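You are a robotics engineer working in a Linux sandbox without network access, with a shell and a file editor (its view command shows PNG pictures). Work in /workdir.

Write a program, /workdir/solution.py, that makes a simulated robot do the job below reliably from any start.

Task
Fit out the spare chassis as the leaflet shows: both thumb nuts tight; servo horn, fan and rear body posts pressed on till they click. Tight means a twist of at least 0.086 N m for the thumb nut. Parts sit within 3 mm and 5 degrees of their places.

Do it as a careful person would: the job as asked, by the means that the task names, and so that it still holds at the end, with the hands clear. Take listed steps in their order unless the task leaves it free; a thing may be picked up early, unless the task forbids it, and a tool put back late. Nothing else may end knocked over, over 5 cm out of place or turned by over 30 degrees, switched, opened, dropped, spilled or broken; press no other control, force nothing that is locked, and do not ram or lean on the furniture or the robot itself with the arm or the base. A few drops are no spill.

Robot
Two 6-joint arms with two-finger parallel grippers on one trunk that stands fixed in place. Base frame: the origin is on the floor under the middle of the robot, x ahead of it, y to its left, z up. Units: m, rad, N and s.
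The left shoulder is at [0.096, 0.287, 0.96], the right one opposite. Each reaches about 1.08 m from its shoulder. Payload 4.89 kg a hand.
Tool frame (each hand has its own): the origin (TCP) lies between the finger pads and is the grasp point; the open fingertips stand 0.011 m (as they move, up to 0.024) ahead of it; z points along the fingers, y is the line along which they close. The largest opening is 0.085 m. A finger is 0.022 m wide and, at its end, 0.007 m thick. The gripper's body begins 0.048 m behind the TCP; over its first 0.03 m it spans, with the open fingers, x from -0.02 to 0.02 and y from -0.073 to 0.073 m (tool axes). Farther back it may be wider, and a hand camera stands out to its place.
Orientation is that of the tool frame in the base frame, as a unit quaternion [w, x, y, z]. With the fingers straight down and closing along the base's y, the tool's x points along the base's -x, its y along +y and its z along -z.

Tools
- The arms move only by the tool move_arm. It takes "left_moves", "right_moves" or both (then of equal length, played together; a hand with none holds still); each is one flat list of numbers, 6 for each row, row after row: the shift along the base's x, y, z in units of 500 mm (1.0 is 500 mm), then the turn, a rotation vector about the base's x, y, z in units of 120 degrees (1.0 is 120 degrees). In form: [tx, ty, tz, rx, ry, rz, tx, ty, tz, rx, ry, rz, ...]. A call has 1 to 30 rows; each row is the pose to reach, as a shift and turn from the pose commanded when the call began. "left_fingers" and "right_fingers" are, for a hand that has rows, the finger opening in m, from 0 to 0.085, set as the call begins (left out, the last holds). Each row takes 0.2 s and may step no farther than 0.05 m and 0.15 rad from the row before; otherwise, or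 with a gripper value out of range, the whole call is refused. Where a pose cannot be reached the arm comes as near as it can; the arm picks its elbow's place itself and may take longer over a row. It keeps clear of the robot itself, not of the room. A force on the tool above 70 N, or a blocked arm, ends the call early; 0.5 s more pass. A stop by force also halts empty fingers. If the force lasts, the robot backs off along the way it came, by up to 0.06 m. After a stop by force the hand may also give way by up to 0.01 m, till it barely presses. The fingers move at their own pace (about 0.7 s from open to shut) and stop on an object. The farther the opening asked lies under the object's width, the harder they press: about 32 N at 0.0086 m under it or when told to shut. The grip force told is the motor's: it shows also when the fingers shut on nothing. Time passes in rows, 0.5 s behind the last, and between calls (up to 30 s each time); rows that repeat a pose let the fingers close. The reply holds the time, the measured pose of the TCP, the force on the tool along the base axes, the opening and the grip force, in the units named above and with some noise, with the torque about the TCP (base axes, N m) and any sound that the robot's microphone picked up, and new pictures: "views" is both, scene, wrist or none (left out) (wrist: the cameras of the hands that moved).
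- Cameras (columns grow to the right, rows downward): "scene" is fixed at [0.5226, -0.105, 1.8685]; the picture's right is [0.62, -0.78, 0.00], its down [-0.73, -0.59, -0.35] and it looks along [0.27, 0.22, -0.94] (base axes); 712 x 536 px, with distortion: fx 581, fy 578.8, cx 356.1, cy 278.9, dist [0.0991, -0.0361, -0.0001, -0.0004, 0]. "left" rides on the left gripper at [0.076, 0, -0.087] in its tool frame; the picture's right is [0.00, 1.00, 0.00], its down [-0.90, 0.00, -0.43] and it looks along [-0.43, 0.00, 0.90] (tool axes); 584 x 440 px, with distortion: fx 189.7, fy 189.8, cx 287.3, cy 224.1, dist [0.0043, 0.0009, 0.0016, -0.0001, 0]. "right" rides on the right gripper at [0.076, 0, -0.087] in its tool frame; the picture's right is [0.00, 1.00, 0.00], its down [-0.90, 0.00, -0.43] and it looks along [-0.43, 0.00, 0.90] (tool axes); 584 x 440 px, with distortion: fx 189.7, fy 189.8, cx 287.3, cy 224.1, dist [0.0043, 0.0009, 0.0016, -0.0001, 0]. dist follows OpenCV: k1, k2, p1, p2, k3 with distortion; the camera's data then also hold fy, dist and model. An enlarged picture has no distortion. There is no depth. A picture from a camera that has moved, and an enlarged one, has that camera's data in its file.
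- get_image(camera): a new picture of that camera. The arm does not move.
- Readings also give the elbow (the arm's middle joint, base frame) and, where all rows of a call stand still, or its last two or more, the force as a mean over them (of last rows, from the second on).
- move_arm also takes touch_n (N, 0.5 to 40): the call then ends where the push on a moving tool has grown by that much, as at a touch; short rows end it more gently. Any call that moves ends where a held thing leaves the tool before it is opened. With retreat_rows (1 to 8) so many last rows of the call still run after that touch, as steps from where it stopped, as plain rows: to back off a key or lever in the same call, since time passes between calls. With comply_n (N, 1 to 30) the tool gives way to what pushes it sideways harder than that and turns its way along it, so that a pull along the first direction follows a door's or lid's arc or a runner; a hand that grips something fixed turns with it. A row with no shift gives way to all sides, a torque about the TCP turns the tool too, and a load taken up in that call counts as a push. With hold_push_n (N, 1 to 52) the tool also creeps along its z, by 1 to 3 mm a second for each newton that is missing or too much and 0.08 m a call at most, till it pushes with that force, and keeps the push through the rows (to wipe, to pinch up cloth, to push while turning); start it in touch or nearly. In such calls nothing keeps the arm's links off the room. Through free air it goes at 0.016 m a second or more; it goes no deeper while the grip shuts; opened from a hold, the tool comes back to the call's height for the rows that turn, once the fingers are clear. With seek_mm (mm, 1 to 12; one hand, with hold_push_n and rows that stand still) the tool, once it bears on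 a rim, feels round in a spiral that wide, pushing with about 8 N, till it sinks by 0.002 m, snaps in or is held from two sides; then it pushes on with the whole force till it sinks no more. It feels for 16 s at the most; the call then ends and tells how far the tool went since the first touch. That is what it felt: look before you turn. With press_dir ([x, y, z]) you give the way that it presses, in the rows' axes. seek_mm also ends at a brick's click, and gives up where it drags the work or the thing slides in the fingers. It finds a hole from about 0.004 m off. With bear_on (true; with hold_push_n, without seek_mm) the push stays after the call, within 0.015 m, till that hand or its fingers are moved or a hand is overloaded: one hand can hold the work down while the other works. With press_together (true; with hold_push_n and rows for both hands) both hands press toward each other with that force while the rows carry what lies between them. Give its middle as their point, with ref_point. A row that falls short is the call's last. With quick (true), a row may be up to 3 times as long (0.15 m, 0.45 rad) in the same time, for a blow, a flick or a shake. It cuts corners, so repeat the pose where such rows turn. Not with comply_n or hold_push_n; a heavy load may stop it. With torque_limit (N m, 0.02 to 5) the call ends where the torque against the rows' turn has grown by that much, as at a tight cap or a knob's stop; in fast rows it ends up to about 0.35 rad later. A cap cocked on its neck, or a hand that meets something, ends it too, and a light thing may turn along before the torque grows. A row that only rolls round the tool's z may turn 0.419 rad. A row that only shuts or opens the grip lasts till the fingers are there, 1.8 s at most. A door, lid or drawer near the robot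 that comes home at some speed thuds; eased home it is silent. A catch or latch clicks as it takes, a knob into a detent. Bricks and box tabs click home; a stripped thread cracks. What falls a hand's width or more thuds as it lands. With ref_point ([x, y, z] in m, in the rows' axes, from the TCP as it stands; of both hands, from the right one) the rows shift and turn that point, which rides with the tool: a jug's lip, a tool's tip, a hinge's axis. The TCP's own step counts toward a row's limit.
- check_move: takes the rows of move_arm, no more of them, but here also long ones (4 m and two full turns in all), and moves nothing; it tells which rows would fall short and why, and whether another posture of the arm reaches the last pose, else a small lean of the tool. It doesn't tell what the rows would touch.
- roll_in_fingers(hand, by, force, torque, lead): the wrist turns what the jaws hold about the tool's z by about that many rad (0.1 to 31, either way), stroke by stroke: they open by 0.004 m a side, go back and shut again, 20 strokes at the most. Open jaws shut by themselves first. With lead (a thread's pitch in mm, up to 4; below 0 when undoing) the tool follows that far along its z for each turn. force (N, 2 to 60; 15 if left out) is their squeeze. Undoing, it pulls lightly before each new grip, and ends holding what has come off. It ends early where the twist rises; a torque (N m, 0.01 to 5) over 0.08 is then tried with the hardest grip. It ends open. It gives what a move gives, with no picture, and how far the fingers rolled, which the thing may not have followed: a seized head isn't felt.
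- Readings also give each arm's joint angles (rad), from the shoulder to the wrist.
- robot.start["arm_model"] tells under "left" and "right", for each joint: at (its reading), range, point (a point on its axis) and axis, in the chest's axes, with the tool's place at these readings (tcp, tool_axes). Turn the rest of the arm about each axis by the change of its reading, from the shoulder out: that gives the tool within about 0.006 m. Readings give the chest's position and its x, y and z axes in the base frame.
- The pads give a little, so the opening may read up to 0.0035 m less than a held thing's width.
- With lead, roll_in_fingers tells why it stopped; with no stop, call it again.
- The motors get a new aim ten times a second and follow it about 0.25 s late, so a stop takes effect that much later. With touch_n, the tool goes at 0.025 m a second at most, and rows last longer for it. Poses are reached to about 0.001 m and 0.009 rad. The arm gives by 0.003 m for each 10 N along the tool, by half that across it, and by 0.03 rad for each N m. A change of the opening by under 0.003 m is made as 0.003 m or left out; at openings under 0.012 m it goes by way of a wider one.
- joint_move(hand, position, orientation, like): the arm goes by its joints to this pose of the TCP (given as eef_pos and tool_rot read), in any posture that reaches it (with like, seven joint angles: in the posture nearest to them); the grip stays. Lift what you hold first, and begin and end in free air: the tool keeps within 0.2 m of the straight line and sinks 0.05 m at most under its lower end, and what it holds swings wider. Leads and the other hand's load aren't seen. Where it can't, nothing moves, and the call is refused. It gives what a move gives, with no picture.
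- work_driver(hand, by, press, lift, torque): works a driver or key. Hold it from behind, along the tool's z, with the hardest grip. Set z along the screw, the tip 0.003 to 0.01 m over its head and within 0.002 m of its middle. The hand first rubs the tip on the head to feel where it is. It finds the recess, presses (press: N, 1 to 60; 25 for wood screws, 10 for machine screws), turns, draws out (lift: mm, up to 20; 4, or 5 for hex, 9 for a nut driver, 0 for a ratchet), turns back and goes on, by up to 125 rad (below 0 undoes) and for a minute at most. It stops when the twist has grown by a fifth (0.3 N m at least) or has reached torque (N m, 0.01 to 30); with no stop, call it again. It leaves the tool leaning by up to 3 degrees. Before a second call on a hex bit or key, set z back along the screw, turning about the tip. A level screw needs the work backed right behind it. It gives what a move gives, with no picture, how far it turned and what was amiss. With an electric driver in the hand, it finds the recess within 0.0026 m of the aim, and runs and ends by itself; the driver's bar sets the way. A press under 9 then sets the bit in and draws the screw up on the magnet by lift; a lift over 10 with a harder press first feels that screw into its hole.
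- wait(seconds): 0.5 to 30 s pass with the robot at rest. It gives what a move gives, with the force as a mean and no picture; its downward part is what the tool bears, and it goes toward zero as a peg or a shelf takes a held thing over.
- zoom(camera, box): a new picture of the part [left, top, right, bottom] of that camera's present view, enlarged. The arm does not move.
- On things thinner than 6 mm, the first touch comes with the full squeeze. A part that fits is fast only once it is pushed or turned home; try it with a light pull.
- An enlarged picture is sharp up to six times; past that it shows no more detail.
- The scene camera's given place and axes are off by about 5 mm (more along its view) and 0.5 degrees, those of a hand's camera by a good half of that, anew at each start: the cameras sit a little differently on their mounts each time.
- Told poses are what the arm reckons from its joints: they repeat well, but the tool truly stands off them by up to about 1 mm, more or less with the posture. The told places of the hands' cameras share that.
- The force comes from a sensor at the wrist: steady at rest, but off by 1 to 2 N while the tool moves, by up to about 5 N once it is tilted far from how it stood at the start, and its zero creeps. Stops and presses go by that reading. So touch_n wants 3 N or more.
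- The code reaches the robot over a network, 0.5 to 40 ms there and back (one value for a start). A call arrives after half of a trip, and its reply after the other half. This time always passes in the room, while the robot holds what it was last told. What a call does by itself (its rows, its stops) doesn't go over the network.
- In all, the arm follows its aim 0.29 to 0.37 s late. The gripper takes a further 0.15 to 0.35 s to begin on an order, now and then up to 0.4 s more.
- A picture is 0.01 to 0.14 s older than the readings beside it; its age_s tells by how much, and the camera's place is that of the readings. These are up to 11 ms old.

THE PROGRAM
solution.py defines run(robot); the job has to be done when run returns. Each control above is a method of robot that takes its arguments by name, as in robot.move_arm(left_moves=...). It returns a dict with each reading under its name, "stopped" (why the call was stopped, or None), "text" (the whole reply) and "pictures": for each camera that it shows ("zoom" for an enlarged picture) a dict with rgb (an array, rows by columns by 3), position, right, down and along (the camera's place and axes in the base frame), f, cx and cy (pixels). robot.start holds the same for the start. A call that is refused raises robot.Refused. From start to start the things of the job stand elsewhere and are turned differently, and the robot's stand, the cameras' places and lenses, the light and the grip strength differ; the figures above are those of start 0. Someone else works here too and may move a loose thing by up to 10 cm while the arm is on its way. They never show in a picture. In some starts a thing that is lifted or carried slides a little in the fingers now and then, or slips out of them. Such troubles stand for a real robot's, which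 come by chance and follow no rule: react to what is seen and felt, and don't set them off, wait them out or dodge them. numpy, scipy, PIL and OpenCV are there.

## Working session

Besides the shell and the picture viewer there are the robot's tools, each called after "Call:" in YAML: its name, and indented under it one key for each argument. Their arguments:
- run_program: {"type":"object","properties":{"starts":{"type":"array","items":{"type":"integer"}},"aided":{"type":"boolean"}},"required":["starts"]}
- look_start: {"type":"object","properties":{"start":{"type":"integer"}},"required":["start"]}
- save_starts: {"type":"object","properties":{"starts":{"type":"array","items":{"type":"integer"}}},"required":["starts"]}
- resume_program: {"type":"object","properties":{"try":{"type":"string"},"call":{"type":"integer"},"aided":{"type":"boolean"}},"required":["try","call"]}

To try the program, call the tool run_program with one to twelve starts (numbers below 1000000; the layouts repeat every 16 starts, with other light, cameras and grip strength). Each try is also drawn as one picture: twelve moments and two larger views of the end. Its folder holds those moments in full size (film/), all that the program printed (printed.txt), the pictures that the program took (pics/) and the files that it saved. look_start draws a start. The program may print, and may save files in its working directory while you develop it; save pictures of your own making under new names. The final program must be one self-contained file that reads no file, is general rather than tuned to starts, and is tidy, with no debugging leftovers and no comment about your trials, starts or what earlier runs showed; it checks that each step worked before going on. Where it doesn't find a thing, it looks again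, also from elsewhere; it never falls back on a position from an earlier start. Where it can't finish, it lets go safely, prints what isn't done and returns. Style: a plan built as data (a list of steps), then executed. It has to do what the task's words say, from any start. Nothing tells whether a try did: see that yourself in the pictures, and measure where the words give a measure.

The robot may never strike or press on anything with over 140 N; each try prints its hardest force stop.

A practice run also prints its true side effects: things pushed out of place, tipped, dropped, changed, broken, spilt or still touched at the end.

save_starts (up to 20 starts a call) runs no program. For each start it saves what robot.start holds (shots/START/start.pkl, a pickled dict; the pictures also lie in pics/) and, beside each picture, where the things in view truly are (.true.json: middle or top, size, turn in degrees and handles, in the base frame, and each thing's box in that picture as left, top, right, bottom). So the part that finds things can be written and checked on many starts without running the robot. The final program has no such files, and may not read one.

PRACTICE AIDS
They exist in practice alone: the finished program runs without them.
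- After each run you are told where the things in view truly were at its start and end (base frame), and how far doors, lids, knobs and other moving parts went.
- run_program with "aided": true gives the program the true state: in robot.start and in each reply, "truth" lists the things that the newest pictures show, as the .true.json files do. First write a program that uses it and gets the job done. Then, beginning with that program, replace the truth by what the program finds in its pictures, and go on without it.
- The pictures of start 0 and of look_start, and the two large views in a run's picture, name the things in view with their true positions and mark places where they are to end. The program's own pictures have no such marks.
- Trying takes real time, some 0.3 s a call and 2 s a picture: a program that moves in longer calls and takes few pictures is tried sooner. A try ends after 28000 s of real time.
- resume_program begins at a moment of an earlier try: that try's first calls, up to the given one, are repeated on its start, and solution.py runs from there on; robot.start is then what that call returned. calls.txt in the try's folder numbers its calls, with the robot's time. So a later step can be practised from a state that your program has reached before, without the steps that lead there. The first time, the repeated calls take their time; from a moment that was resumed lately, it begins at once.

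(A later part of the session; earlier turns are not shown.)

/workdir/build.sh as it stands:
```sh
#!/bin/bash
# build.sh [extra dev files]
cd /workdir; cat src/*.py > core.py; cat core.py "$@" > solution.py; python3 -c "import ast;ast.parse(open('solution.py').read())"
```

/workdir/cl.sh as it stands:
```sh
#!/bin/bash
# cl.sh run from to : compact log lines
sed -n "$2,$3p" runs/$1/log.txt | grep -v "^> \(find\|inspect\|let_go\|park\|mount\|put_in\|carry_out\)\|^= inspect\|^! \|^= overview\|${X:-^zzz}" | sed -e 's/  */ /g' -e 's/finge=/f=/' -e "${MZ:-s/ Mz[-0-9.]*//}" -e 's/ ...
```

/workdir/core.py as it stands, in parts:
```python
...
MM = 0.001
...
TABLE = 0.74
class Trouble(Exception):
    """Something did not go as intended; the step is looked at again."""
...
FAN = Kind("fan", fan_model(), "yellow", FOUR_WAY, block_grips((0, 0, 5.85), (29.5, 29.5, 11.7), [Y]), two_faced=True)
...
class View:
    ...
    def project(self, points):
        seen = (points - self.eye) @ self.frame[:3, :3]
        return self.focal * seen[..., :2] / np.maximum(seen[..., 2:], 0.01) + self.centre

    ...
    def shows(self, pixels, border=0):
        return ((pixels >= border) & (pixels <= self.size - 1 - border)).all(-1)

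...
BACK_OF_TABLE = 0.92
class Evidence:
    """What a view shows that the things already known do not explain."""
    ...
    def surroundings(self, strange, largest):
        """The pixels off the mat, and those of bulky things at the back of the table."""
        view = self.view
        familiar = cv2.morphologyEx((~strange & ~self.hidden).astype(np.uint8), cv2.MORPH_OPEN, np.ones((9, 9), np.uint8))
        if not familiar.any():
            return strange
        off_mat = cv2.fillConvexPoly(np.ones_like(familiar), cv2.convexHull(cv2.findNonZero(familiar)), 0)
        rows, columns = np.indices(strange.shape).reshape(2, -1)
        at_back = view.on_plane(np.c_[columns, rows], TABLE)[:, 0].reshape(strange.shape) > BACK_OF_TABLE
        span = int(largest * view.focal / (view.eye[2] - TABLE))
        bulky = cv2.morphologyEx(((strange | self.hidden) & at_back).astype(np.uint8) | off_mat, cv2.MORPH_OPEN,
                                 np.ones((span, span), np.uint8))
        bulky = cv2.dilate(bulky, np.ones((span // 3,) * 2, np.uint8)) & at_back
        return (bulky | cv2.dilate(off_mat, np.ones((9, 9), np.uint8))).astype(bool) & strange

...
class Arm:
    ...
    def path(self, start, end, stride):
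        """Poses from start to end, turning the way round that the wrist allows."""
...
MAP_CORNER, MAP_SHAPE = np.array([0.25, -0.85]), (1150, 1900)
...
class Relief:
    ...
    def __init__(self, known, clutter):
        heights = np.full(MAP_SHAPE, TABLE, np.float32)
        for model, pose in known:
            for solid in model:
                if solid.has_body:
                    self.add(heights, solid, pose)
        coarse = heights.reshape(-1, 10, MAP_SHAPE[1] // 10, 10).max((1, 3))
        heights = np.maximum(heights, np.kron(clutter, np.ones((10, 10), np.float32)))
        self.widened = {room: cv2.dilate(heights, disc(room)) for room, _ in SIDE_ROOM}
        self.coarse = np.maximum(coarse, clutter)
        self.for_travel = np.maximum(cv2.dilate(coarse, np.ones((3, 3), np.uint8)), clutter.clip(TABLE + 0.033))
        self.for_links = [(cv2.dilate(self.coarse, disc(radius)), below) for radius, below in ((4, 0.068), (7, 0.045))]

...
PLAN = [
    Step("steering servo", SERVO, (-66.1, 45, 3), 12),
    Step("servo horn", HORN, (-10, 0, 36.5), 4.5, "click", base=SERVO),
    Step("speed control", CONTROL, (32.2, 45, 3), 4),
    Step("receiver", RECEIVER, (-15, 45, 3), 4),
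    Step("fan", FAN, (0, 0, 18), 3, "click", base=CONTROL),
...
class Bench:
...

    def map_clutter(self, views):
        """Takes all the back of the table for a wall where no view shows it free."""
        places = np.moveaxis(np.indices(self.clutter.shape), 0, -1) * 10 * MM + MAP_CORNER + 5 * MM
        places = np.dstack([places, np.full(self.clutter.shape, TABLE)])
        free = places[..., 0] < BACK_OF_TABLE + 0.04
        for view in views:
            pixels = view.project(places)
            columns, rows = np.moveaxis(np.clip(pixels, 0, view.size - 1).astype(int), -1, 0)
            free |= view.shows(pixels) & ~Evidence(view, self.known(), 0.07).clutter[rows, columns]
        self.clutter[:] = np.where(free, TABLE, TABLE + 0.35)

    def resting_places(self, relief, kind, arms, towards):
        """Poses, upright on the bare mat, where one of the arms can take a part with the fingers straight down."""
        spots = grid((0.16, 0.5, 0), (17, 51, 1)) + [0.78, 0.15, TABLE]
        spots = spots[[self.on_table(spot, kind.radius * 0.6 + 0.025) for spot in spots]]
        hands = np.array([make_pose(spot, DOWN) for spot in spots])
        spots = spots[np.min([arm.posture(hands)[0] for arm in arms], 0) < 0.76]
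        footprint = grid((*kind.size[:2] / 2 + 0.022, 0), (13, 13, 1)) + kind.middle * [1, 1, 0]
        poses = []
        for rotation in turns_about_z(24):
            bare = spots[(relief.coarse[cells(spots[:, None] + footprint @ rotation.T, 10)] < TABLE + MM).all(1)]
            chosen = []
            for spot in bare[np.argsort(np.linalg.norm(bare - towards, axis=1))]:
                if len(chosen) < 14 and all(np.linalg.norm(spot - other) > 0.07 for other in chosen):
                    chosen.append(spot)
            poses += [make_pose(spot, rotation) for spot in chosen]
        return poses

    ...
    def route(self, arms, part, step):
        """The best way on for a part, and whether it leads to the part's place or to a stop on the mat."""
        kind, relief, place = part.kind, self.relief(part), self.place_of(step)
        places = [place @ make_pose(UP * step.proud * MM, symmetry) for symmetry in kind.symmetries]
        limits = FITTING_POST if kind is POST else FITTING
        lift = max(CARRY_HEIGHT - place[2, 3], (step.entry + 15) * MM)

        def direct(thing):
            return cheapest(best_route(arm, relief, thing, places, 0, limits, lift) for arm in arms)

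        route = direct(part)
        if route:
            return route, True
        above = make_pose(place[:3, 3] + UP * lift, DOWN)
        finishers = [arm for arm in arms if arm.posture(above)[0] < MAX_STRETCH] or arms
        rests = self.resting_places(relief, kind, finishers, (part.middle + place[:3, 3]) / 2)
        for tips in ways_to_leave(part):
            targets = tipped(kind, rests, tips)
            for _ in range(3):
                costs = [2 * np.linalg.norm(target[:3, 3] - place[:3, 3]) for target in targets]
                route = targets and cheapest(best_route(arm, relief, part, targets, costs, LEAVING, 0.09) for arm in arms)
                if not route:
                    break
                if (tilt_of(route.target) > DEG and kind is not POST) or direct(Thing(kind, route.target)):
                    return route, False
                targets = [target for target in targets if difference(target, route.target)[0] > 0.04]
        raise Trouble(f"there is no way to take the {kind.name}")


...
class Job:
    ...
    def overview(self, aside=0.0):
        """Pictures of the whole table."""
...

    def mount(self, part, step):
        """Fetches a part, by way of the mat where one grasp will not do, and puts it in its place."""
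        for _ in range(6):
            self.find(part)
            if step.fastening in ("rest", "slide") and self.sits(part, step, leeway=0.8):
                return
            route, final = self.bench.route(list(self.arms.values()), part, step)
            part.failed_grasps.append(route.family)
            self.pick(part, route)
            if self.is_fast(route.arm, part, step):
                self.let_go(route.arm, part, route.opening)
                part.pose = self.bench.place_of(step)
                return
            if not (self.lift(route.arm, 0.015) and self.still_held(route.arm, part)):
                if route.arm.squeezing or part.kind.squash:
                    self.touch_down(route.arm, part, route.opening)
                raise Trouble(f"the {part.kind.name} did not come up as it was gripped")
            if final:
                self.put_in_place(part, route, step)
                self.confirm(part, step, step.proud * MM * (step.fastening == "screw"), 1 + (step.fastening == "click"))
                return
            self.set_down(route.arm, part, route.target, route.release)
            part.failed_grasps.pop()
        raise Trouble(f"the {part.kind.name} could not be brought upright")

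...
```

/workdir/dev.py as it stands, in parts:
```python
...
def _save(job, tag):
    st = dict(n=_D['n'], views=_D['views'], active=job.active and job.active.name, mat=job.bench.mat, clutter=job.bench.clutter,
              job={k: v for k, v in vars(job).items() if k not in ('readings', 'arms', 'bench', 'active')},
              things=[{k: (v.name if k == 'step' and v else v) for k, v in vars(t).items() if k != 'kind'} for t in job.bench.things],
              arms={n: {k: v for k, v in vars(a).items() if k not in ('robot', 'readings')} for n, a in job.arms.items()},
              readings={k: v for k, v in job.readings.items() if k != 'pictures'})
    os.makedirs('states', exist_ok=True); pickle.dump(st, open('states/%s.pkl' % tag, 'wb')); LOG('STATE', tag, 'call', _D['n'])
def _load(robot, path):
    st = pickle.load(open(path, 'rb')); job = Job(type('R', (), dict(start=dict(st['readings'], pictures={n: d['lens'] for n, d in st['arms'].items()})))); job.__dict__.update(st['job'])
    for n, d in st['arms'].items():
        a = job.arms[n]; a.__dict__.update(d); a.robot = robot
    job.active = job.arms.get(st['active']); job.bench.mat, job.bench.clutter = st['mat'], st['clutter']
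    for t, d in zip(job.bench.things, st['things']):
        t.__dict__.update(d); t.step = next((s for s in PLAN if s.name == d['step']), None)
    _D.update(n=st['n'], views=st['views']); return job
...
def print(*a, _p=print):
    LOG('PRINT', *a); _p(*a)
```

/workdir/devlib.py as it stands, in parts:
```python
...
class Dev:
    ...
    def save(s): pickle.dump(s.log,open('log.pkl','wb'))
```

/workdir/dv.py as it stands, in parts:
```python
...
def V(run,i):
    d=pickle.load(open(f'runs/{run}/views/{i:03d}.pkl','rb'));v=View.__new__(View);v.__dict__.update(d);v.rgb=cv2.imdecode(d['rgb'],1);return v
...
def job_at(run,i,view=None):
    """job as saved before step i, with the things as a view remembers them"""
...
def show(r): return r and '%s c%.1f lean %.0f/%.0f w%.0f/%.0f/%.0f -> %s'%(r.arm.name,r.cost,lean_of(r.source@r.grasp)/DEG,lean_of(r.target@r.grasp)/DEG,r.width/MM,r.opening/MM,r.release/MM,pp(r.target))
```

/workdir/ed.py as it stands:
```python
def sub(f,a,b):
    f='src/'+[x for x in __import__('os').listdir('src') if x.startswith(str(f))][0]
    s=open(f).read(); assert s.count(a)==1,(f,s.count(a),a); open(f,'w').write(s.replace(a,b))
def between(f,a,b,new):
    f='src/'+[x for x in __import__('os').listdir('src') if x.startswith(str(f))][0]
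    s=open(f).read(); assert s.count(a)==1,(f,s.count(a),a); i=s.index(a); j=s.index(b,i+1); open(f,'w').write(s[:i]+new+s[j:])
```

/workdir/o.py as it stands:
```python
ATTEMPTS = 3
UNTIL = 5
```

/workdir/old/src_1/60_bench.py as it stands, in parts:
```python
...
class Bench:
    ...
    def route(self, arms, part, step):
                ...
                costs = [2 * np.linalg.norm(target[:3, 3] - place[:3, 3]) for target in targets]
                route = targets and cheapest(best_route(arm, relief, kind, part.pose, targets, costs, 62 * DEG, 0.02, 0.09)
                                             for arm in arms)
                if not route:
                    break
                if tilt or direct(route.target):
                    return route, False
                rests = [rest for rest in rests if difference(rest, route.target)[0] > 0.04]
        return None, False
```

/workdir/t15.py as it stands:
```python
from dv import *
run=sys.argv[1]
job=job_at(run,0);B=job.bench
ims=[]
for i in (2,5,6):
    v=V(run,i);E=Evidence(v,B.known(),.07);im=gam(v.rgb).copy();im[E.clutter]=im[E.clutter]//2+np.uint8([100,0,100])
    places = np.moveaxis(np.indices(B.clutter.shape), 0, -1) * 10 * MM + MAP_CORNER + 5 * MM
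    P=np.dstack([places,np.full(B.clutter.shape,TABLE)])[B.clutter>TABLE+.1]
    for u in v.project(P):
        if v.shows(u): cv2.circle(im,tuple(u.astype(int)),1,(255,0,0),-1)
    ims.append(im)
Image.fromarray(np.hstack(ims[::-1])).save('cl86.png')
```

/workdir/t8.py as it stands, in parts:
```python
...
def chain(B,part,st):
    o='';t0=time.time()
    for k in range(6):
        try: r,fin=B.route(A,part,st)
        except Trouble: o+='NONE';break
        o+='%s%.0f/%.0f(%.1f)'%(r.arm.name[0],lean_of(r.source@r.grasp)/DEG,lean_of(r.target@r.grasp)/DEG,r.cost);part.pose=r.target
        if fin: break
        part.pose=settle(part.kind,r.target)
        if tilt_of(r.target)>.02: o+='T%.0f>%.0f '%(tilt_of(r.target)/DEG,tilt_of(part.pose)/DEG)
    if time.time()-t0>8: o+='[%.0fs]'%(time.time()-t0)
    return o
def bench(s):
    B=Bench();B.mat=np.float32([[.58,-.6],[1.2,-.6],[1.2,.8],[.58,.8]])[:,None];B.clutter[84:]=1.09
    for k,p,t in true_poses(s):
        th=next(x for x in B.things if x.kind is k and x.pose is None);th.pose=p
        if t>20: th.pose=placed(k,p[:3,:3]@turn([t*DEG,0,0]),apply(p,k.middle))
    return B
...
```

```bash
cd /workdir && cat > cw.py <<'E'
import glob,re,numpy as np
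def P(l):
    m=re.findall(r'\[\s*(-?[\d.]+)\s+(-?[\d.]+)\s+(-?[\d.]+)\s*\] T([\d.]+) y(-?[\d.]+)',l);return np.array(m[-1],float)
def R(p): return min(np.hypot(p[0]-60,p[1]-420*s) for s in(1,-1))
for f in sorted(glob.glob('runs/02[6-9]_*/log.txt')+glob.glob('runs/032_*/log.txt')):
    L=open(f).read().split('\n')
    for i,l in enumerate(L):
        if l.startswith('PRINT') and 'no longer' in l:
            try:
                a=[x for x in L[:i] if x.startswith('= locate')][-1];j=next(k for k in range(i,len(L)) if L[k].startswith('= route') or L[k].startswith('! route'))
                b=[x for x in L[:j] if x.startswith('= locate')][-1];p,q=P(a),P(b)
                print(f[5:-8],l[13:28],p[:2],'->',q[:2],'d%.0f'%np.linalg.norm(p[:2]-q[:2]),'R %.0f->%.0f'%(R(p),R(q)),'yaw %.0f->%.0f'%(p[4],q[4]))
            except Exception as e: print(f,e)
E
python cw.py
```

```text
026_start1 front battery p [948.3  92.1] -> [996.   37.3] d73 R 947->1011 yaw -148->33
027_start34 receiver: the r [948.9 -14.6] -> [994.6 -70.7] d72 R 977->998 yaw 29->22
027_start37 speed control:  [1002.9   -5.7] -> [984.3 -80.5] d77 R 1030->985 yaw -121->-121
027_start39 rear battery pa [922.8 -99.9] -> [ 839.6 -140.2] d92 R 920->828 yaw 140->138
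028_start36 battery strap:  [700.8  41.9] -> [ 811.4 -205.4] d271 R 744->781 yaw 84->7
028_start37 fan: the fan is [953.8 197.9] -> [990.2 107.9] d97 R 921->981 yaw 3->12
028_start52 front thumb nut [ 810.3 -206.1] -> [ 838.  -194.2] d30 R 780->810 yaw -7->82
028_start53 rear battery pa [ 789.1 -229.3] -> [ 799.8 -300.5] d72 R 754->749 yaw 170->-1
029_start57 receiver: the r [967.8 158.8] -> [971.2 106.2] d53 R 945->964 yaw 85->81
029_start62 speed control:  [677.6  70.1] -> [676.1  70.6] d2 R 710->708 yaw -0->-180
029_start62 bumper plate: t [674.8  94.7] -> [682.9  93.1] d8 R 696->703 yaw 79->79
029_start68 front thumb nut [ 811.6 -206.5] -> [ 829.6 -183.8] d29 R 781->805 yaw -82->60
032_start66 rear battery pa [ 766.  -257.2] -> [ 850.2 -257. ] d84 R 725->807 yaw 101->101
032_start71 rear battery pa [659.8  30.4] -> [618.8 -15.5] d62 R 715->690 yaw 0->6
032_start72 rear battery pa [ 742.4 -365.1] -> [ 819.9 -329.3] d85 R 685->765 yaw 8->6
032_start80 speed control:  [984.4 417.9] -> [941.9 455. ] d56 R 924->883 yaw 82->82
```

```bash
cd /workdir && export OMP_NUM_THREADS=1 && cat ed.py && cat > e1.py <<'E'
from ed import *
between('60','''    def map_clutter(self, views):''','''    def resting_places(''','''    def map_clutter(self, views):
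        """Takes the back of the table for a wall where no view has shown it free, save for thin strips."""
        places = np.moveaxis(np.indices(self.clutter.shape), 0, -1) * 10 * MM + MAP_CORNER + 5 * MM
        places = np.dstack([places, np.full(self.clutter.shape, TABLE)])
        self.shown_free |= places[..., 0] < BACK_OF_TABLE + 0.04
        for view in views:
            pixels = view.project(places)
            columns, rows = np.moveaxis(np.clip(pixels, 0, view.size - 1).astype(int), -1, 0)
            self.shown_free |= view.shows(pixels) & ~Evidence(view, self.known(), 0.07).clutter[rows, columns]
        block = np.ones((5, 5), np.uint8)
        bulky = cv2.dilate(cv2.morphologyEx((~self.shown_free).astype(np.uint8), cv2.MORPH_OPEN, block), block)
        self.clutter[:] = np.where(self.shown_free | (bulky == 0), TABLE, TABLE + 0.35)

''')
sub('60','''TABLE, np.float32)

    def known(''','''TABLE, np.float32)
        self.shown_free = np.zeros(self.clutter.shape, bool)

    def known(''')
sub('60','''        raise Trouble(f"there is no way to take the {kind.name}")''','''        return None, False''')
sub('60','''"""The best way on for a part, and whether it leads''','''"""The best way on for a part, if any, and whether it leads''')
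sub('70','''    def mount(self, part, step):''','''    def choose_route(self, part, step):
        """The way on for a part; where there seems to be none, the table is looked over from elsewhere."""
        for aside in (0.0, 0.09, -0.09):
            if aside:
                self.bench.map_clutter(self.overview(aside))
            route, final = self.bench.route(list(self.arms.values()), part, step)
            if route:
                return route, final
        raise Trouble(f"there is no way to take the {part.kind.name}")

    def mount(self, part, step):''')
sub('70','''            route, final = self.bench.route(list(self.arms.values()), part, step)
            part.failed_grasps''','''            route, final = self.choose_route(part, step)
            part.failed_grasps''')
E
python e1.py; grep -n -A22 "def map_clutter" src/60*; sed -i 's/try: r,fin=B.route(A,part,st)/r,fin=B.route(A,part,st)/; s/except Trouble: o+=.NONE.;break/if not r: o+="NONE";break/' t8.py
sed -i "s/clutter=job.bench.clutter,/clutter=job.bench.clutter, shown_free=job.bench.shown_free,/; s/job.bench.mat, job.bench.clutter = st\['mat'\], st\['clutter'\]/job.bench.mat, job.bench.clutter = st['mat'], st['clutter']; job.bench.shown_free = st.get('shown_free', st['clutter'] < TABLE + 0.1)/" dev.py
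./build.sh dev.py o.py; cat > t18.py <<'E'
from dv import *
import glob,os
ims=[]
for run in ['034_start86']+[os.path.basename(p) for p in sorted(glob.glob('runs/032_*')+glob.glob('runs/029_*'))]:
    job=job_at(run,0);B=job.bench;old=B.clutter.copy()
    B.map_clutter([V(run,i) for i in(2,5,6)])
    d=(old>1)&(B.clutter<1);e=(old<1)&(B.clutter>1)
    im=np.dstack([(old>1)*255,(B.clutter>1)*255,(B.clutter>1)*255]).astype(np.uint8)[60:100,20:175][::-1,::-1]
    ims.append(np.pad(im,((1,1),(1,1),(0,0)),constant_values=128))
    if run.endswith('86'):
        j=job_at(run,4);j.bench.clutter=B.clutter;part=next(t for t in j.bench.things if t.kind is FAN);print(show(j.bench.route(list(j.arms.values()),part,PLAN[4])[0]))
ims+=[ims[0]*0]*(-len(ims)%4)
Image.fromarray(cv2.resize(np.vstack([np.hstack(ims[i:i+4]) for i in range(0,len(ims),4)]),None,fx=2,fy=2,interpolation=0)).save('cl.png')
E
python t18.py
```

```text
def sub(f,a,b):
    f='src/'+[x for x in __import__('os').listdir('src') if x.startswith(str(f))][0]
    s=open(f).read(); assert s.count(a)==1,(f,s.count(a),a); open(f,'w').write(s.replace(a,b))
def between(f,a,b,new):
    f='src/'+[x for x in __import__('os').listdir('src') if x.startswith(str(f))][0]
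    s=open(f).read(); assert s.count(a)==1,(f,s.count(a),a); i=s.index(a); j=s.index(b,i+1); open(f,'w').write(s[:i]+new+s[j:])
150:    def map_clutter(self, views):
151-        """Takes the back of the table for a wall where no view has shown it free, save for thin strips."""
152-        places = np.moveaxis(np.indices(self.clutter.shape), 0, -1) * 10 * MM + MAP_CORNER + 5 * MM
153-        places = np.dstack([places, np.full(self.clutter.shape, TABLE)])
154-        self.shown_free |= places[..., 0] < BACK_OF_TABLE + 0.04
155-        for view in views:
156-            pixels = view.project(places)
157-            columns, rows = np.moveaxis(np.clip(pixels, 0, view.size - 1).astype(int), -1, 0)
158-            self.shown_free |= view.shows(pixels) & ~Evidence(view, self.known(), 0.07).clutter[rows, columns]
159-        block = np.ones((5, 5), np.uint8)
160-        bulky = cv2.dilate(cv2.morphologyEx((~self.shown_free).astype(np.uint8), cv2.MORPH_OPEN, block), block)
161-        self.clutter[:] = np.where(self.shown_free | (bulky == 0), TABLE, TABLE + 0.35)
162-
163-    def resting_places(self, relief, kind, arms, towards):
164-        """Poses, upright on the bare mat, where one of the arms can take a part with the fingers straight down."""
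165-        spots = grid((0.16, 0.5, 0), (17, 51, 1)) + [0.78, 0.15, TABLE]
166-        spots = spots[[self.on_table(spot, kind.radius * 0.6 + 0.025) for spot in spots]]
167-        hands = np.array([make_pose(spot, DOWN) for spot in spots])
168-        spots = spots[np.min([arm.posture(hands)[0] for arm in arms], 0) < 0.76]
169-        footprint = grid((*kind.size[:2] / 2 + 0.022, 0), (13, 13, 1)) + kind.middle * [1, 1, 0]
170-        poses = []
171-        for rotation in turns_about_z(24):
172-            bare = spots[(relief.coarse[cells(spots[:, None] + footprint @ rotation.T, 10)] < TABLE + MM).all(1)]
left c4.8 lean 45/45 w30/42/38 -> [820. 170. 740.] T0 y-75
```

View /workdir/cl.png

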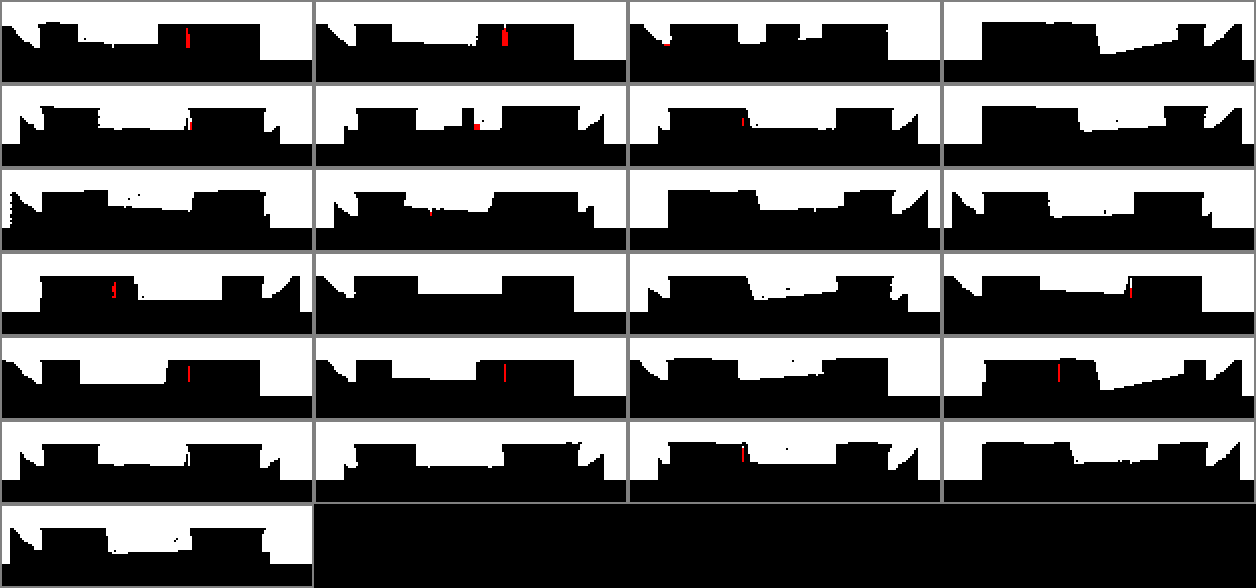

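```bash
cd /workdir && export OMP_NUM_THREADS=1 && python t15.py 029_start55 && cp cl86.png c1.png && python t15.py 029_start58 && python -c "
from PIL import Image;import numpy as np
Image.fromarray(np.vstack([np.array(Image.open(f))[200:] for f in('c1.png','cl86.png')])).save('c2.png')"
```

```text
(no output)
```

View /workdir/c2.png

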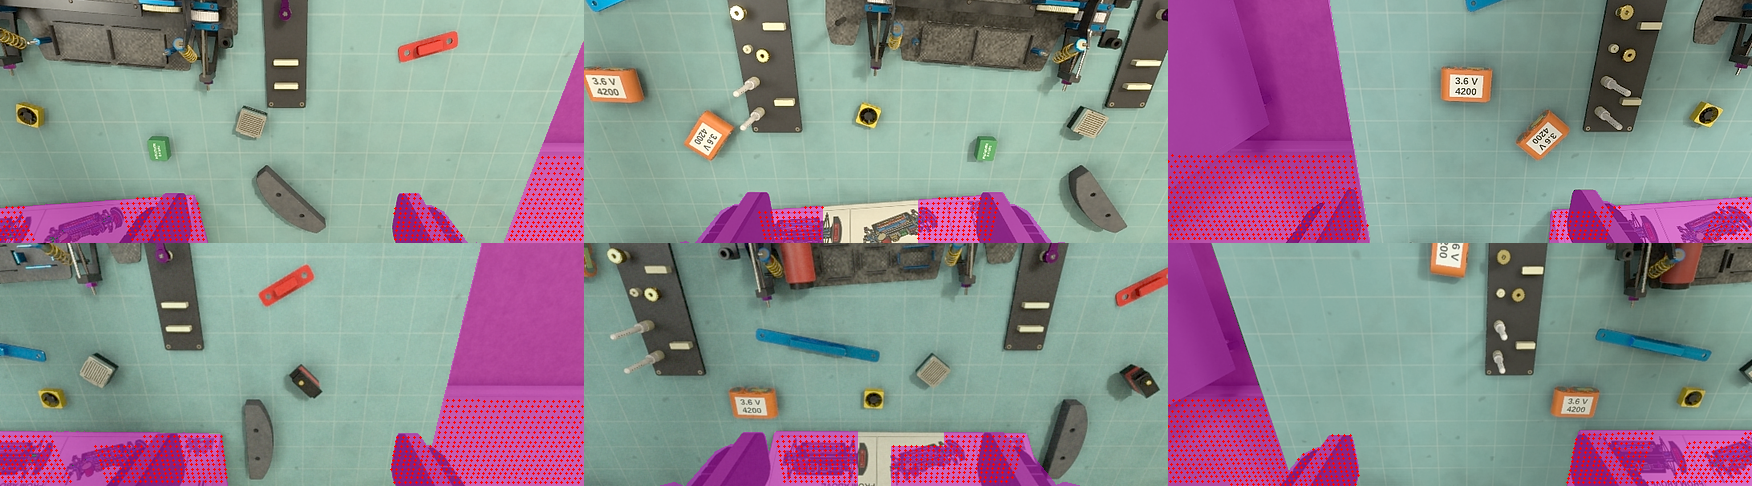

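```bash
cd /workdir && export OMP_NUM_THREADS=1 && cat > e1.py <<'E'
from ed import *
sub('35','''        bulky = cv2.morphologyEx(((strange | self.hidden) & at_back).astype(np.uint8) | off_mat, cv2.MORPH_OPEN,
                                 np.ones((span, span), np.uint8))
''','''        strange = cv2.morphologyEx(strange.astype(np.uint8), cv2.MORPH_CLOSE, np.ones((7, 7), np.uint8)) > 0
        bulky = cv2.morphologyEx(((strange | self.hidden) & at_back).astype(np.uint8) | off_mat, cv2.MORPH_OPEN,
                                 np.ones((span, span), np.uint8))
''')
E
python e1.py; ./build.sh dev.py o.py; python t18.py
```

```text
left c4.8 lean 45/45 w30/42/38 -> [820. 170. 740.] T0 y-75
```

View /workdir/cl.png

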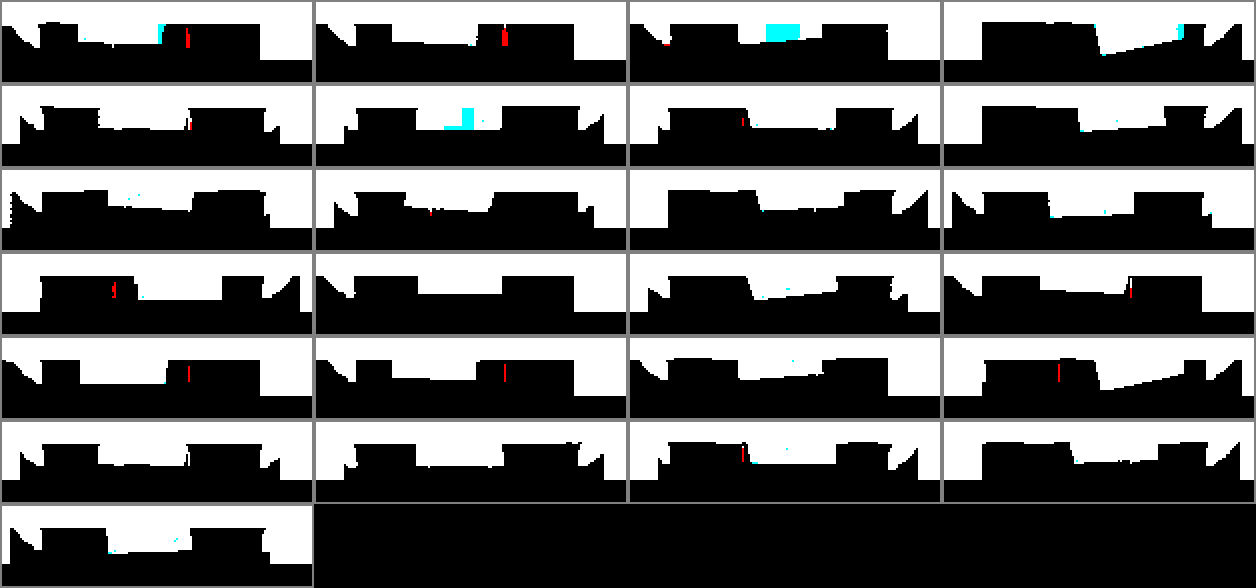

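```bash
cd /workdir; printf 'ATTEMPTS = 4\nUNTIL = 4\n' > o.py && ./build.sh dev.py o.py; grep -n "rear battery\|STATE" runs/032_start66/log.txt | head -30
```

```text
97:STATE 0 call 61
144:STATE 1 call 89
211:STATE 2 call 130
261:STATE 3 call 159
308:STATE 4 call 186
360:STATE 5 call 217
409:STATE 6 call 245
410:> carry_out  rear battery pack
411:> mount  battery pack rear battery pack
422:= route   battery pack rear battery pack -> right c5.1 lean 15/15 w45/57/49 True 
429:PRINT At the rear battery pack: the battery pack is no longer where it was.
432:> mount  battery pack rear battery pack
455:= route   battery pack rear battery pack -> right c5.3 lean 15/15 w45/57/49 True 
468:> put_in_place  battery pack right c5.3 lean 15/15 w45/57/49 rear battery pack
469:> line_up  right battery pack rear battery pack [0. 0. 0.] T0.0 y180.0
479:> seat  right battery pack rear battery pack False
485:= seat  right battery pack rear battery pack False -> False 
490:> line_up  right battery pack rear battery pack [0. 0. 0.] T0.0 y180.0
500:> seat  right battery pack rear battery pack True
507:= seat  right battery pack rear battery pack True -> False 
512:> line_up  right battery pack rear battery pack [0. 0. 0.] T0.0 y180.0
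522:> seat  right battery pack rear battery pack False
528:= seat  right battery pack rear battery pack False -> False 
533:> line_up  right battery pack rear battery pack [0. 0. 0.] T0.0 y180.0
543:> seat  right battery pack rear battery pack True
551:= seat  right battery pack rear battery pack True -> False 
557:PRINT At the rear battery pack: the battery pack does not go into its place.
564:> mount  battery pack rear battery pack
576:= route   battery pack rear battery pack -> left c2.9 lean 0/0 w45/57/49 True [3s]
590:> put_in_place  battery pack left c2.9 lean 0/0 w45/57/49 rear battery pack
```

Call:
run_program:
  starts: [83]
  aided: true

```text
start 83: the program ran to its end; ended at 330 s after 205 calls; force stops 0; side effects: none; picture: runs/035_start83/film.png
truly, at the start (base frame, m): spare chassis middle [0.824, 0.277, 0.776], turned -91.0 degrees; saddle pack middle [0.658, -0.106, 0.751], turned 100.0 degrees; saddle pack middle [0.643, 0.031, 0.751], turned 168.0 degrees; battery strap middle [0.909, 0.055, 0.746], turned -179.0 degrees; steering servo middle [0.634, 0.523, 0.76], turned -124.0 degrees; radio receiver middle [0.966, 0.361, 0.748], turned 7.0 degrees; speed control middle [0.659, 0.158, 0.75], turned -149.0 degrees; foam bumper middle [1.014, 0.527, 0.751], turned -174.0 degrees; bumper plate middle [0.794, 0.682, 0.746], turned 132.0 degrees; thumb nut middle [0.754, -0.02, 0.76], turned -90.0 degrees; body post middle [0.842, -0.02, 0.779], turned -90.0 degrees; thumb nut middle [0.839, 0.011, 0.751], turned -87.0 degrees; body post middle [0.886, -0.02, 0.779], turned -90.0 degrees; servo horn middle [0.745, 0.51, 0.761], turned -90.0 degrees; cooling fan middle [0.984, -0.035, 0.746], turned 136.0 degrees
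truly, at the end (base frame, m): spare chassis middle [0.823, 0.278, 0.776], turned -91.0 degrees; saddle pack middle [0.658, -0.106, 0.751], turned 100.0 degrees; saddle pack middle [0.643, 0.031, 0.751], turned 168.0 degrees; battery strap middle [0.909, 0.055, 0.746], turned -179.0 degrees; steering servo middle [0.869, 0.327, 0.763], turned -91.0 degrees; radio receiver middle [0.868, 0.276, 0.751], turned 89.0 degrees; speed control middle [0.867, 0.228, 0.753], turned 89.0 degrees; foam bumper middle [1.014, 0.527, 0.751], turned -174.0 degrees; bumper plate middle [0.794, 0.682, 0.746], turned 132.0 degrees; thumb nut middle [0.754, -0.02, 0.76], turned -90.0 degrees; body post middle [0.842, -0.02, 0.779], turned -90.0 degrees; thumb nut middle [0.839, 0.011, 0.751], turned -87.0 degrees; body post middle [0.886, -0.02, 0.779], turned -90.0 degrees; servo horn middle [0.86, 0.337, 0.785], turned -91.0 degrees; cooling fan middle [0.984, -0.035, 0.746], turned 136.0 degrees
 **fan 262,121,-21 y-43 T0; **pack 270,-129,-4 y79 T0; **pack 198,-129,-4 y79 T0; **strap 205,136,-26 y-88 T0; **nut 332,67,-23 y0 T0; **nut 170,67,-23 y-0 T0; **bumper -89,187,-3 y-83 T0; **plate -245,-36,-25 y-47 T0; **post 123,-3,-27 y0 T0; **post 123,51,-27 y0 T0
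failed [] real 539 cpu 93 robot 330 calls 204
```

```bash
cd /workdir; grep -n "STATE" runs/035_start83/log.txt; A=$(grep -n "STATE 2" runs/035_start83/log.txt | cut -d: -f1); B=$(grep -n "STATE 3" runs/035_start83/log.txt | cut -d: -f1); ./cl.sh 035_start83 $A $B; echo; ./cl.sh 032_start66 455 530
```

```text
98:STATE 0 call 60
167:STATE 1 call 97
234:STATE 2 call 136
306:STATE 3 call 175
356:STATE 4 call 203
STATE 2 call 136
 #137 216s m9 f=0.085 -> [637.8 194.2 850.6] F[ 0.2 0.4 -0.7] w85.0 g0 
 view 37 zoom 4.6
 #140 218s m5 f=0.085 -> [683.6 116.2 850.1] F[-0.5 0.4 -0.3] w85.0 g0 
 view 38 zoom 3.4
 ~chassis 0.89 d[ 0.44 -0.01 0.55] r[ 0.02 -0.07 -0.44] -> [823. 260.7 740. ] T0.0 y-91.7
= locate control [656.1 157.4 740. ] T0.0 y30.0 True -> 0.875 [657.4 157.5 740. ] T0.0 y31.4 
> choose_route control control
= route control control -> left c1.7 lean 0/0 w36/48/40 True [4s]
= choose_route control control -> left c1.7 lean 0/0 w36/48/40 True [4s]
> pick control left c1.7 lean 0/0 w36/48/40
 #143 228s m10 f=0.048 -> [657.5 158. 819.9] F[0.2 0.3 0. ] w47.9 g0 
 view 39 zoom 6.0
 fit pick control 0.89 d[ 0.25 0.33 -0.09] r[ 0.1 -0.13 0.03] -> [657.6 157.8 739.9] T0.2 y31.4
 #146 230s m1 -> [657.8 158.1 805.8] F[-0.3 0.4 0. ] w47.9 g0 
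 #147 232s m8 touch=4 -> [657.2 158. 769.9] F[-0.1 0.3 -0.4] w47.9 g0 
 #148 234s m2 f=0.016 -> [657.3 158. 770.1] F[-0.1 0.5 0.3] w36.0 g43 
 view 40 zoom 3.2
 fit learn_held control 0.85 d[-0.21 -0.05 0.06] r[-0.02 -0.17 0.05] -> [657.8 158. 739.9] T0.6 y31.3
> lift left 0.015
 #151 236s m4 -> [657.6 158.3 785. ] F[ 0.1 0.1 -1. ] w36.0 g43 
= lift left 0.015 -> True 
> line_up left control control [0. 0. 0.] T0.0 y0.0
 #152 241s m20 -> [866.6 227.4 855.2] L1 F[ 0.1 0.2 -0.9] w36.0 g43 
 view 41 zoom 3.1
 held control 0.95/0.97 d[-0.03 0. -0.03] r[ 0. -0.13 0.02]
 ~chassis 0.61 d[0.44 1.01 0.15] r[ 0.01 -0.04 0.56] -> [823.5 261.7 740.1] T0.0 y-91.2
 #155 244s m2 -> [868.3 229.1 784.6] L1 F[-0.2 0.2 -0.5] w36.0 g43 
 view 42 zoom 3.1
 held control 0.96/0.96 d[-0.05 -0. -0.03] r[-0. -0.14 0.06]
 ~chassis 0.78 d[0.01 1.86 0.58] r[-0.01 0.02 0.02] -> [823.5 263.6 740.7] T0.0 y-91.1
 #158 247s m1 -> [867.5 230.1 785. ] L1 F[ 0.3 0.1 -0.9] w36.0 g43 
> seat left control control False
 left 11.3
 #159 249s m5 touch=4.0 -> [867.3 230. 778.6] L1 F[ 0.1 -0.1 0.6] w36.0 g43 TOUCH 
 left 4.9
 #160 250s m3 touch=9 -> [868.2 230.2 778.7] L1 F[0. 0. 0.2] w36.0 g43 TOUCH 
 left 5.0
= seat left control control False -> False 
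> lift left 0.011
 #161 251s m3 -> [867.9 230.3 788.5] L1 F[ 0.3 0. -0.9] w36.0 g43 
= lift left 0.011 -> True 
> line_up left control control [0. 0. 0.] T0.0 y0.0
 #162 253s m2 -> [867.8 230.9 854.5] L1 F[-0.1 0.2 -1.2] w36.0 g43 
 view 43 zoom 3.1
 held control 0.96/0.97 d[-0.05 0.01 -0.02] r[-0. -0.11 -0.02]
 ~chassis 0.58 d[-0.07 -1.93 -0.65] r[ 0.02 -0.02 -0.05] -> [823.4 261.6 740.1] T0.1 y-91.2
 #165 256s m2 -> [868.2 228.5 783.8] L1 F[ 0. 0. -0.7] w36.0 g43 
 view 44 zoom 3.1
 held control 0.98/0.98 d[-0.02 -0. -0.01] r[-0. -0.07 0.04]
 ~chassis 0.84 d[-0.06 -1.89 0.73] r[-0.01 0.02 -0.07] -> [823.3 259.7 740.8] T0.0 y-91.3
 #168 258s m1 -> [867.5 226.3 784.5] L1 F[ 0.5 0.4 -1.2] w36.0 g43 
> seat left control control True
 left 10.7
 #169 260s m5 touch=4.0 -> [867.5 226.4 777.6] L1 F[ 0.4 -0.2 -0.9] w36.0 g43 TOUCH 
 left 3.8
 #170 278s m4 hold_=8 seek_=3 -> [865.6 227.8 773. ] L1 F[5.8 6.2 8.4] w36.0 g42 the left tool went since the first touch: [-0.0018, 0.0013,
 left -0.8
= seat left control control True -> True 
 #171 280s m2 f=0.04 -> [865.7 227.9 773.2] L1 F[ 0.4 -0.3 -0.2] w39.6 g0 
 #172 281s m3 -> [861.6 225.4 803. ] F[ 0. 0.2 -0.4] w40.0 g0 
 #173 282s m1 -> [865.4 227.6 808.1] L1 F[ 0.1 0.1 -0.6] w39.6 g0 
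> confirm control control 0 1
 view 45 zoom 4.0
 ~chassis 0.78 d[-1.57 2.08 -1.18] r[-0. 0.05 0.34] -> [821.8 261.8 739.6] T0.0 y-90.9
 confirmed control shares [0.9 0.92] off 1.6 0.3
STATE 3 call 175

= route pack rear pack -> right c5.3 lean 15/15 w45/57/49 True 
> pick pack right c5.3 lean 15/15 w45/57/49
 #275 472s m15 f=0.057 -> [ 851.9 -262. 818.8] L15 F[0.2 0.2 0.9] w56.8 g0 
 view 72 zoom 4.3
 fit pick pack 0.93 d[-0.3 -0.43 -0.14] r[-0.04 -0.02 0.02] -> [ 849.9 -257.4 739.9] T0.0 y-78.7
 #278 474s m1 -> [ 850.9 -262.4 804.1] L15 F[-0.2 -0.1 0.7] w56.8 g0 
 #279 476s m8 touch=4 -> [ 850.5 -262.1 768.1] L15 F[-0.1 0.5 1.5] w56.8 g0 
 #280 478s m2 f=0.025 -> [ 850.5 -261.9 768.2] L15 F[0. 0.2 2.1] w45.2 g29 
 view 73 zoom 3.2
 fit learn_held pack 0.90 d[0.07 0.08 0.01] r[ 0.01 -0.14 -0.2 ] -> [ 850.2 -257.5 739.8] T0.2 y-78.6
> lift right 0.015
 #283 480s m4 -> [ 851.2 -262.7 783.3] L15 F[ 0. 0.3 -1.1] w45.2 g30 
= lift right 0.015 -> True 
> line_up right pack rear pack [0. 0. 0.] T0.0 y180.0
 #284 484s m13 -> [750.9 210. 852.6] L15 F[ 0. 0.7 -1.3] w45.2 g30 
 view 74 zoom 3.1
 held pack 0.96/0.96 d[ 0.03 -0.04 0.04] r[0.02 0.09 0.05]
 ~chassis 0.82 d[-0.92 0.79 -0.01] r[ 0.01 0. -0.13] -> [704.1 179.3 740.2] T0.0 y90.3
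 #287 487s m2 -> [750.9 210.5 782. ] L15 F[-0.4 0.2 -1.3] w45.2 g30 
 view 75 zoom 2.8
 held pack 0.95/0.96 d[ 0.01 0.02 -0.06] r[ 0.01 -0.08 0.02]
 ~chassis 0.81 d[ 0.25 -0.01 -0. ] r[ 0. -0. 0.13] -> [704.4 179.3 740.2] T0.0 y90.5
 #290 490s m1 -> [750.7 210.5 782.3] L15 F[-0.4 0.3 -1.2] w45.2 g29 
> seat right pack rear pack False
 left 11.0
 #291 492s m5 touch=4.0 -> [750.8 210.6 774.3] L15 F[-0.1 -0.1 1.3] w45.2 g30 TOUCH 
 left 3.0
 #292 493s m2 touch=9 -> [750.8 210.6 774.2] L15 F[-2. -0.8 7.6] w45.2 g30 
 left 2.9
= seat right pack rear pack False -> False 
> lift right 0.0131
 #293 494s m3 -> [750.7 210.8 782. ] L15 F[ 0.3 0.8 -1.7] w45.2 g30 
 #294 495s m1 -> [750.8 210.9 787.8] L15 F[ 0.2 0.2 -1. ] w45.2 g30 
= lift right 0.0131 -> True 
> line_up right pack rear pack [0. 0. 0.] T0.0 y180.0
 #295 497s m3 -> [750.6 210.8 853.3] L15 F[-0.1 0.5 -1.2] w45.2 g30 
 view 76 zoom 3.1
 held pack 0.95/0.96 d[-0.01 -0.03 0.04] r[0.03 0.04 0. ]
 ~chassis 0.81 d[-0. -0.09 -0.07] r[0. 0. 0.09] -> [704.4 179.2 740.1] T0.0 y90.5
 #298 502s m2 -> [751.1 211.9 782.9] L15 F[-0.1 0.3 -1.1] w45.2 g30 
 view 77 zoom 2.9
 held pack 0.96/0.96 d[ 0.04 0.01 -0.05] r[ 0. -0.06 -0.01]
 ~chassis 0.76 d[ 0.15 -0.27 0.02] r[-0.01 -0. -0.06] -> [704.5 178.9 740.1] T0.0 y90.5
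 #301 505s m1 -> [751.3 210.6 782.2] L15 F[ 0.4 0. -1.1] w45.2 g30 
> seat right pack rear pack True
 left 10.9
 #302 507s m5 touch=4.0 -> [751.1 210.7 774. ] L15 F[ 0.6 0.7 -0.7] w45.2 g30 TOUCH 
 left 2.7
 #303 510s m4 hold_=8 seek_=3 -> [751.4 211.1 773.7] L15 F[ 0.1 -0.1 1.5] w45.2 g30 stopped in row 4 (right hand): it sank and bears again, 
 left 2.4
 #304 511s m2 touch=9 -> [751.3 211.1 773.7] L15 F[-1.9 -0.6 7.8] w45.2 g30 
= seat right pack rear pack True -> False 
> lift right 0.0136
 #305 513s m3 -> [750.8 211.3 779.5] L15 F[-0.3 0.3 -6.6] w45.2 g30 
 #306 514s m1 -> [752.5 211.5 790.3] L15 F[-0.4 0.4 -1.1] w45.2 g30 
= lift right 0.0136 -> True 
> line_up right pack rear pack [0. 0. 0.] T0.0 y180.0
 #307 515s m3 -> [750.7 210.5 853.6] L15 F[ 0.6 0.1 -1.1] w45.2 g30 
 view 78 zoom 3.1
 held pack 0.96/0.96 d[-0.03 -0.02 0.06] r[0.02 0.11 0.05]
 ~chassis 0.77 d[-0.03 0.38 0.09] r[ 0. 0.01 -0.46] -> [704.5 179.3 740.2] T0.0 y90.0
 #310 519s m2 -> [750.5 210.5 782.3] L15 F[ 0.1 0.1 -0.8] w45.2 g30 
 view 79 zoom 2.8
 held pack 0.96/0.97 d[-0. 0. -0.05] r[ 0. -0.09 0.02]
 ~chassis 0.75 d[ 0.62 -0.16 -0.13] r[-0. -0.01 0.18] -> [705.1 179.1 740.1] T0.0 y90.2
 #313 522s m1 -> [751. 210.5 782. ] L15 F[-0.3 -0.3 -0.9] w45.2 g30 
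> seat right pack rear pack False
 left 10.8
 #314 524s m5 touch=4.0 -> [751.3 210.4 774.2] L15 F[ 0.3 0. -0.7] w45.2 g30 TOUCH 
 left 3.0
 #315 525s m2 touch=9 -> [751.3 210.5 774. ] L15 F[-1.9 -0.9 7.3] w45.2 g29 
 left 2.8
= seat right pack rear pack False -> False 
> lift right 0.0132
 #316 526s m3 -> [751.3 210.6 782.1] L15 F[-0.3 0.8 -1.5] w45.2 g30 
```

```bash
cd /workdir && sed -n 120,330p runs/033_start83/calls.txt | awk '{printf "%s:%s ", $1, substr($4,1,4)} END {print ""}'; ls runs/033_start83/pics | grep png | tr '\n' ' ' | cut -c1-1400
```

```text
120:zoom 121:move 122:move 123:move 124:wait 125:zoom 126:move 127:move 128:move 129:wait 130:zoom 131:move 132:move 133:move 134:move 135:move 136:move 137:wait 138:zoom 139:move 140:wait 141:zoom 142:move 143:wait 144:zoom 145:move 146:wait 147:zoom 148:move 149:move 150:move 151:wait 152:zoom 153:move 154:move 155:wait 156:zoom 157:move 158:wait 159:zoom 160:move 161:move 162:move 163:move 164:move 165:wait 166:zoom 167:move 168:wait 169:zoom 170:move 171:move 172:move 173:move 174:move 175:move 176:wait 177:zoom 178:move 179:wait 180:zoom 181:move 182:move 183:move 184:move 185:move 186:wait 187:zoom 188:move 189:wait 190:zoom 191:move 192:move 193:move 194:move 195:move 196:move 197:move 198:move 199:move 200:move 201:move 202:wait 203:zoom 204:move 205:wait 206:zoom 207:move 208:wait 209:zoom 210:move 211:move 212:move 213:wait 214:zoom 215:move 216:move 217:wait 218:zoom 219:move 220:wait 221:zoom 222:move 223:move 224:move 225:move 226:move 227:wait 228:zoom 229:move 230:wait 231:zoom 232:move 233:move 234:move 235:move 236:move 237:move 238:wait 239:zoom 240:move 241:wait 242:zoom 243:move 244:move 245:move 246:move 247:move 248:wait 249:zoom 250:move 251:wait 252:zoom 253:move 254:move 255:move 256:move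 257:move 258:move 259:move 260:move 261:move 262:move 263:move 264:wait 265:zoom 266:move 267:wait 268:zoom 269:move 270:wait 271:zoom 272:move 273:move 274:move 275:wait 276:zoom 277:move 278:move 279:wait 280:zoom 281:move 282:wait 283:zoom 284:move 285:move 286:move 287:move 288:wait 289:zoom 290:move 291:move 292:wait 293:zoom 294:move 295:wait 296:zoom 297:move 298:wait 299:zoom 300:move 301:move 302:move 303:wait 304:zoom 305:move 306:move 307:wait 308:zoom 309:move 310:wait 311:zoom 312:move 313:move 314:move 315:move 316:wait 317:zoom 318:move 319:move 320:wait 321:zoom 322:move 323:wait 324:zoom 325:move 326:move 327:wait 328:zoom 329:move 330:move 
000_left.png 000_right.png 000_scene.png 004_zoom.png 008_zoom.png 011_zoom.png 017_zoom.png 021_zoom.png 024_zoom.png 028_zoom.png 032_zoom.png 035_zoom.png 039_zoom.png 042_zoom.png 046_zoom.png 049_zoom.png 054_zoom.png 058_zoom.png 063_zoom.png 067_zoom.png 071_zoom.png 074_zoom.png 078_zoom.png 081_zoom.png 085_zoom.png 088_zoom.png 092_zoom.png 097_zoom.png 102_zoom.png 105_zoom.png 112_zoom.png 117_zoom.png 120_zoom.png 124_zoom.png 129_zoom.png 134_zoom.png 137_zoom.png 140_zoom.png 146_zoom.png 151_zoom.png 160_zoom.png 163_zoom.png 167_zoom.png 170_zoom.png 176_zoom.png 180_zoom.png 183_zoom.png 191_zoom.png 194_zoom.png 203_zoom.png 206_zoom.png 214_zoom.png 217_zoom.png 231_zoom.png 234_zoom.png 238_zoom.png 243_zoom.png 247_zoom.png 250_zoom.png 258_zoom.png 261_zoom.png 270_zoom.png 273_zoom.png 280_zoom.png 283_zoom.png 298_zoom.png 301_zoom.png 304_zoom.png 309_zoom.png 314_zoom.png 317_zoom.png 323_zoom.png 327_zoom.png 330_zoom.png 334_zoom.png 339_zoom.png 343_zoom.png 346_zoom.png 352_zoom.png 357_zoom.png 360_zoom.png 364_zoom.png 369_zoom.png 374_zoom.png 382_zoom.png 385_zoom.png 388_zoom.png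 394_zoom.png 398_zoom.png 401_zoom.png 410_zoom.png 413_zoom.png 416_zoom.png 420_zoom.png 425_zoom.png 429_zoom.png 432_zoom.png 439_zoom.png 444_zoom.png 447_zoom.png 451_zoom.png 456_zoom.png 460_zoom.png 463_zoom.png 470_zoom.png 473_zoom.png 476_zoom.png 479_zoo
```

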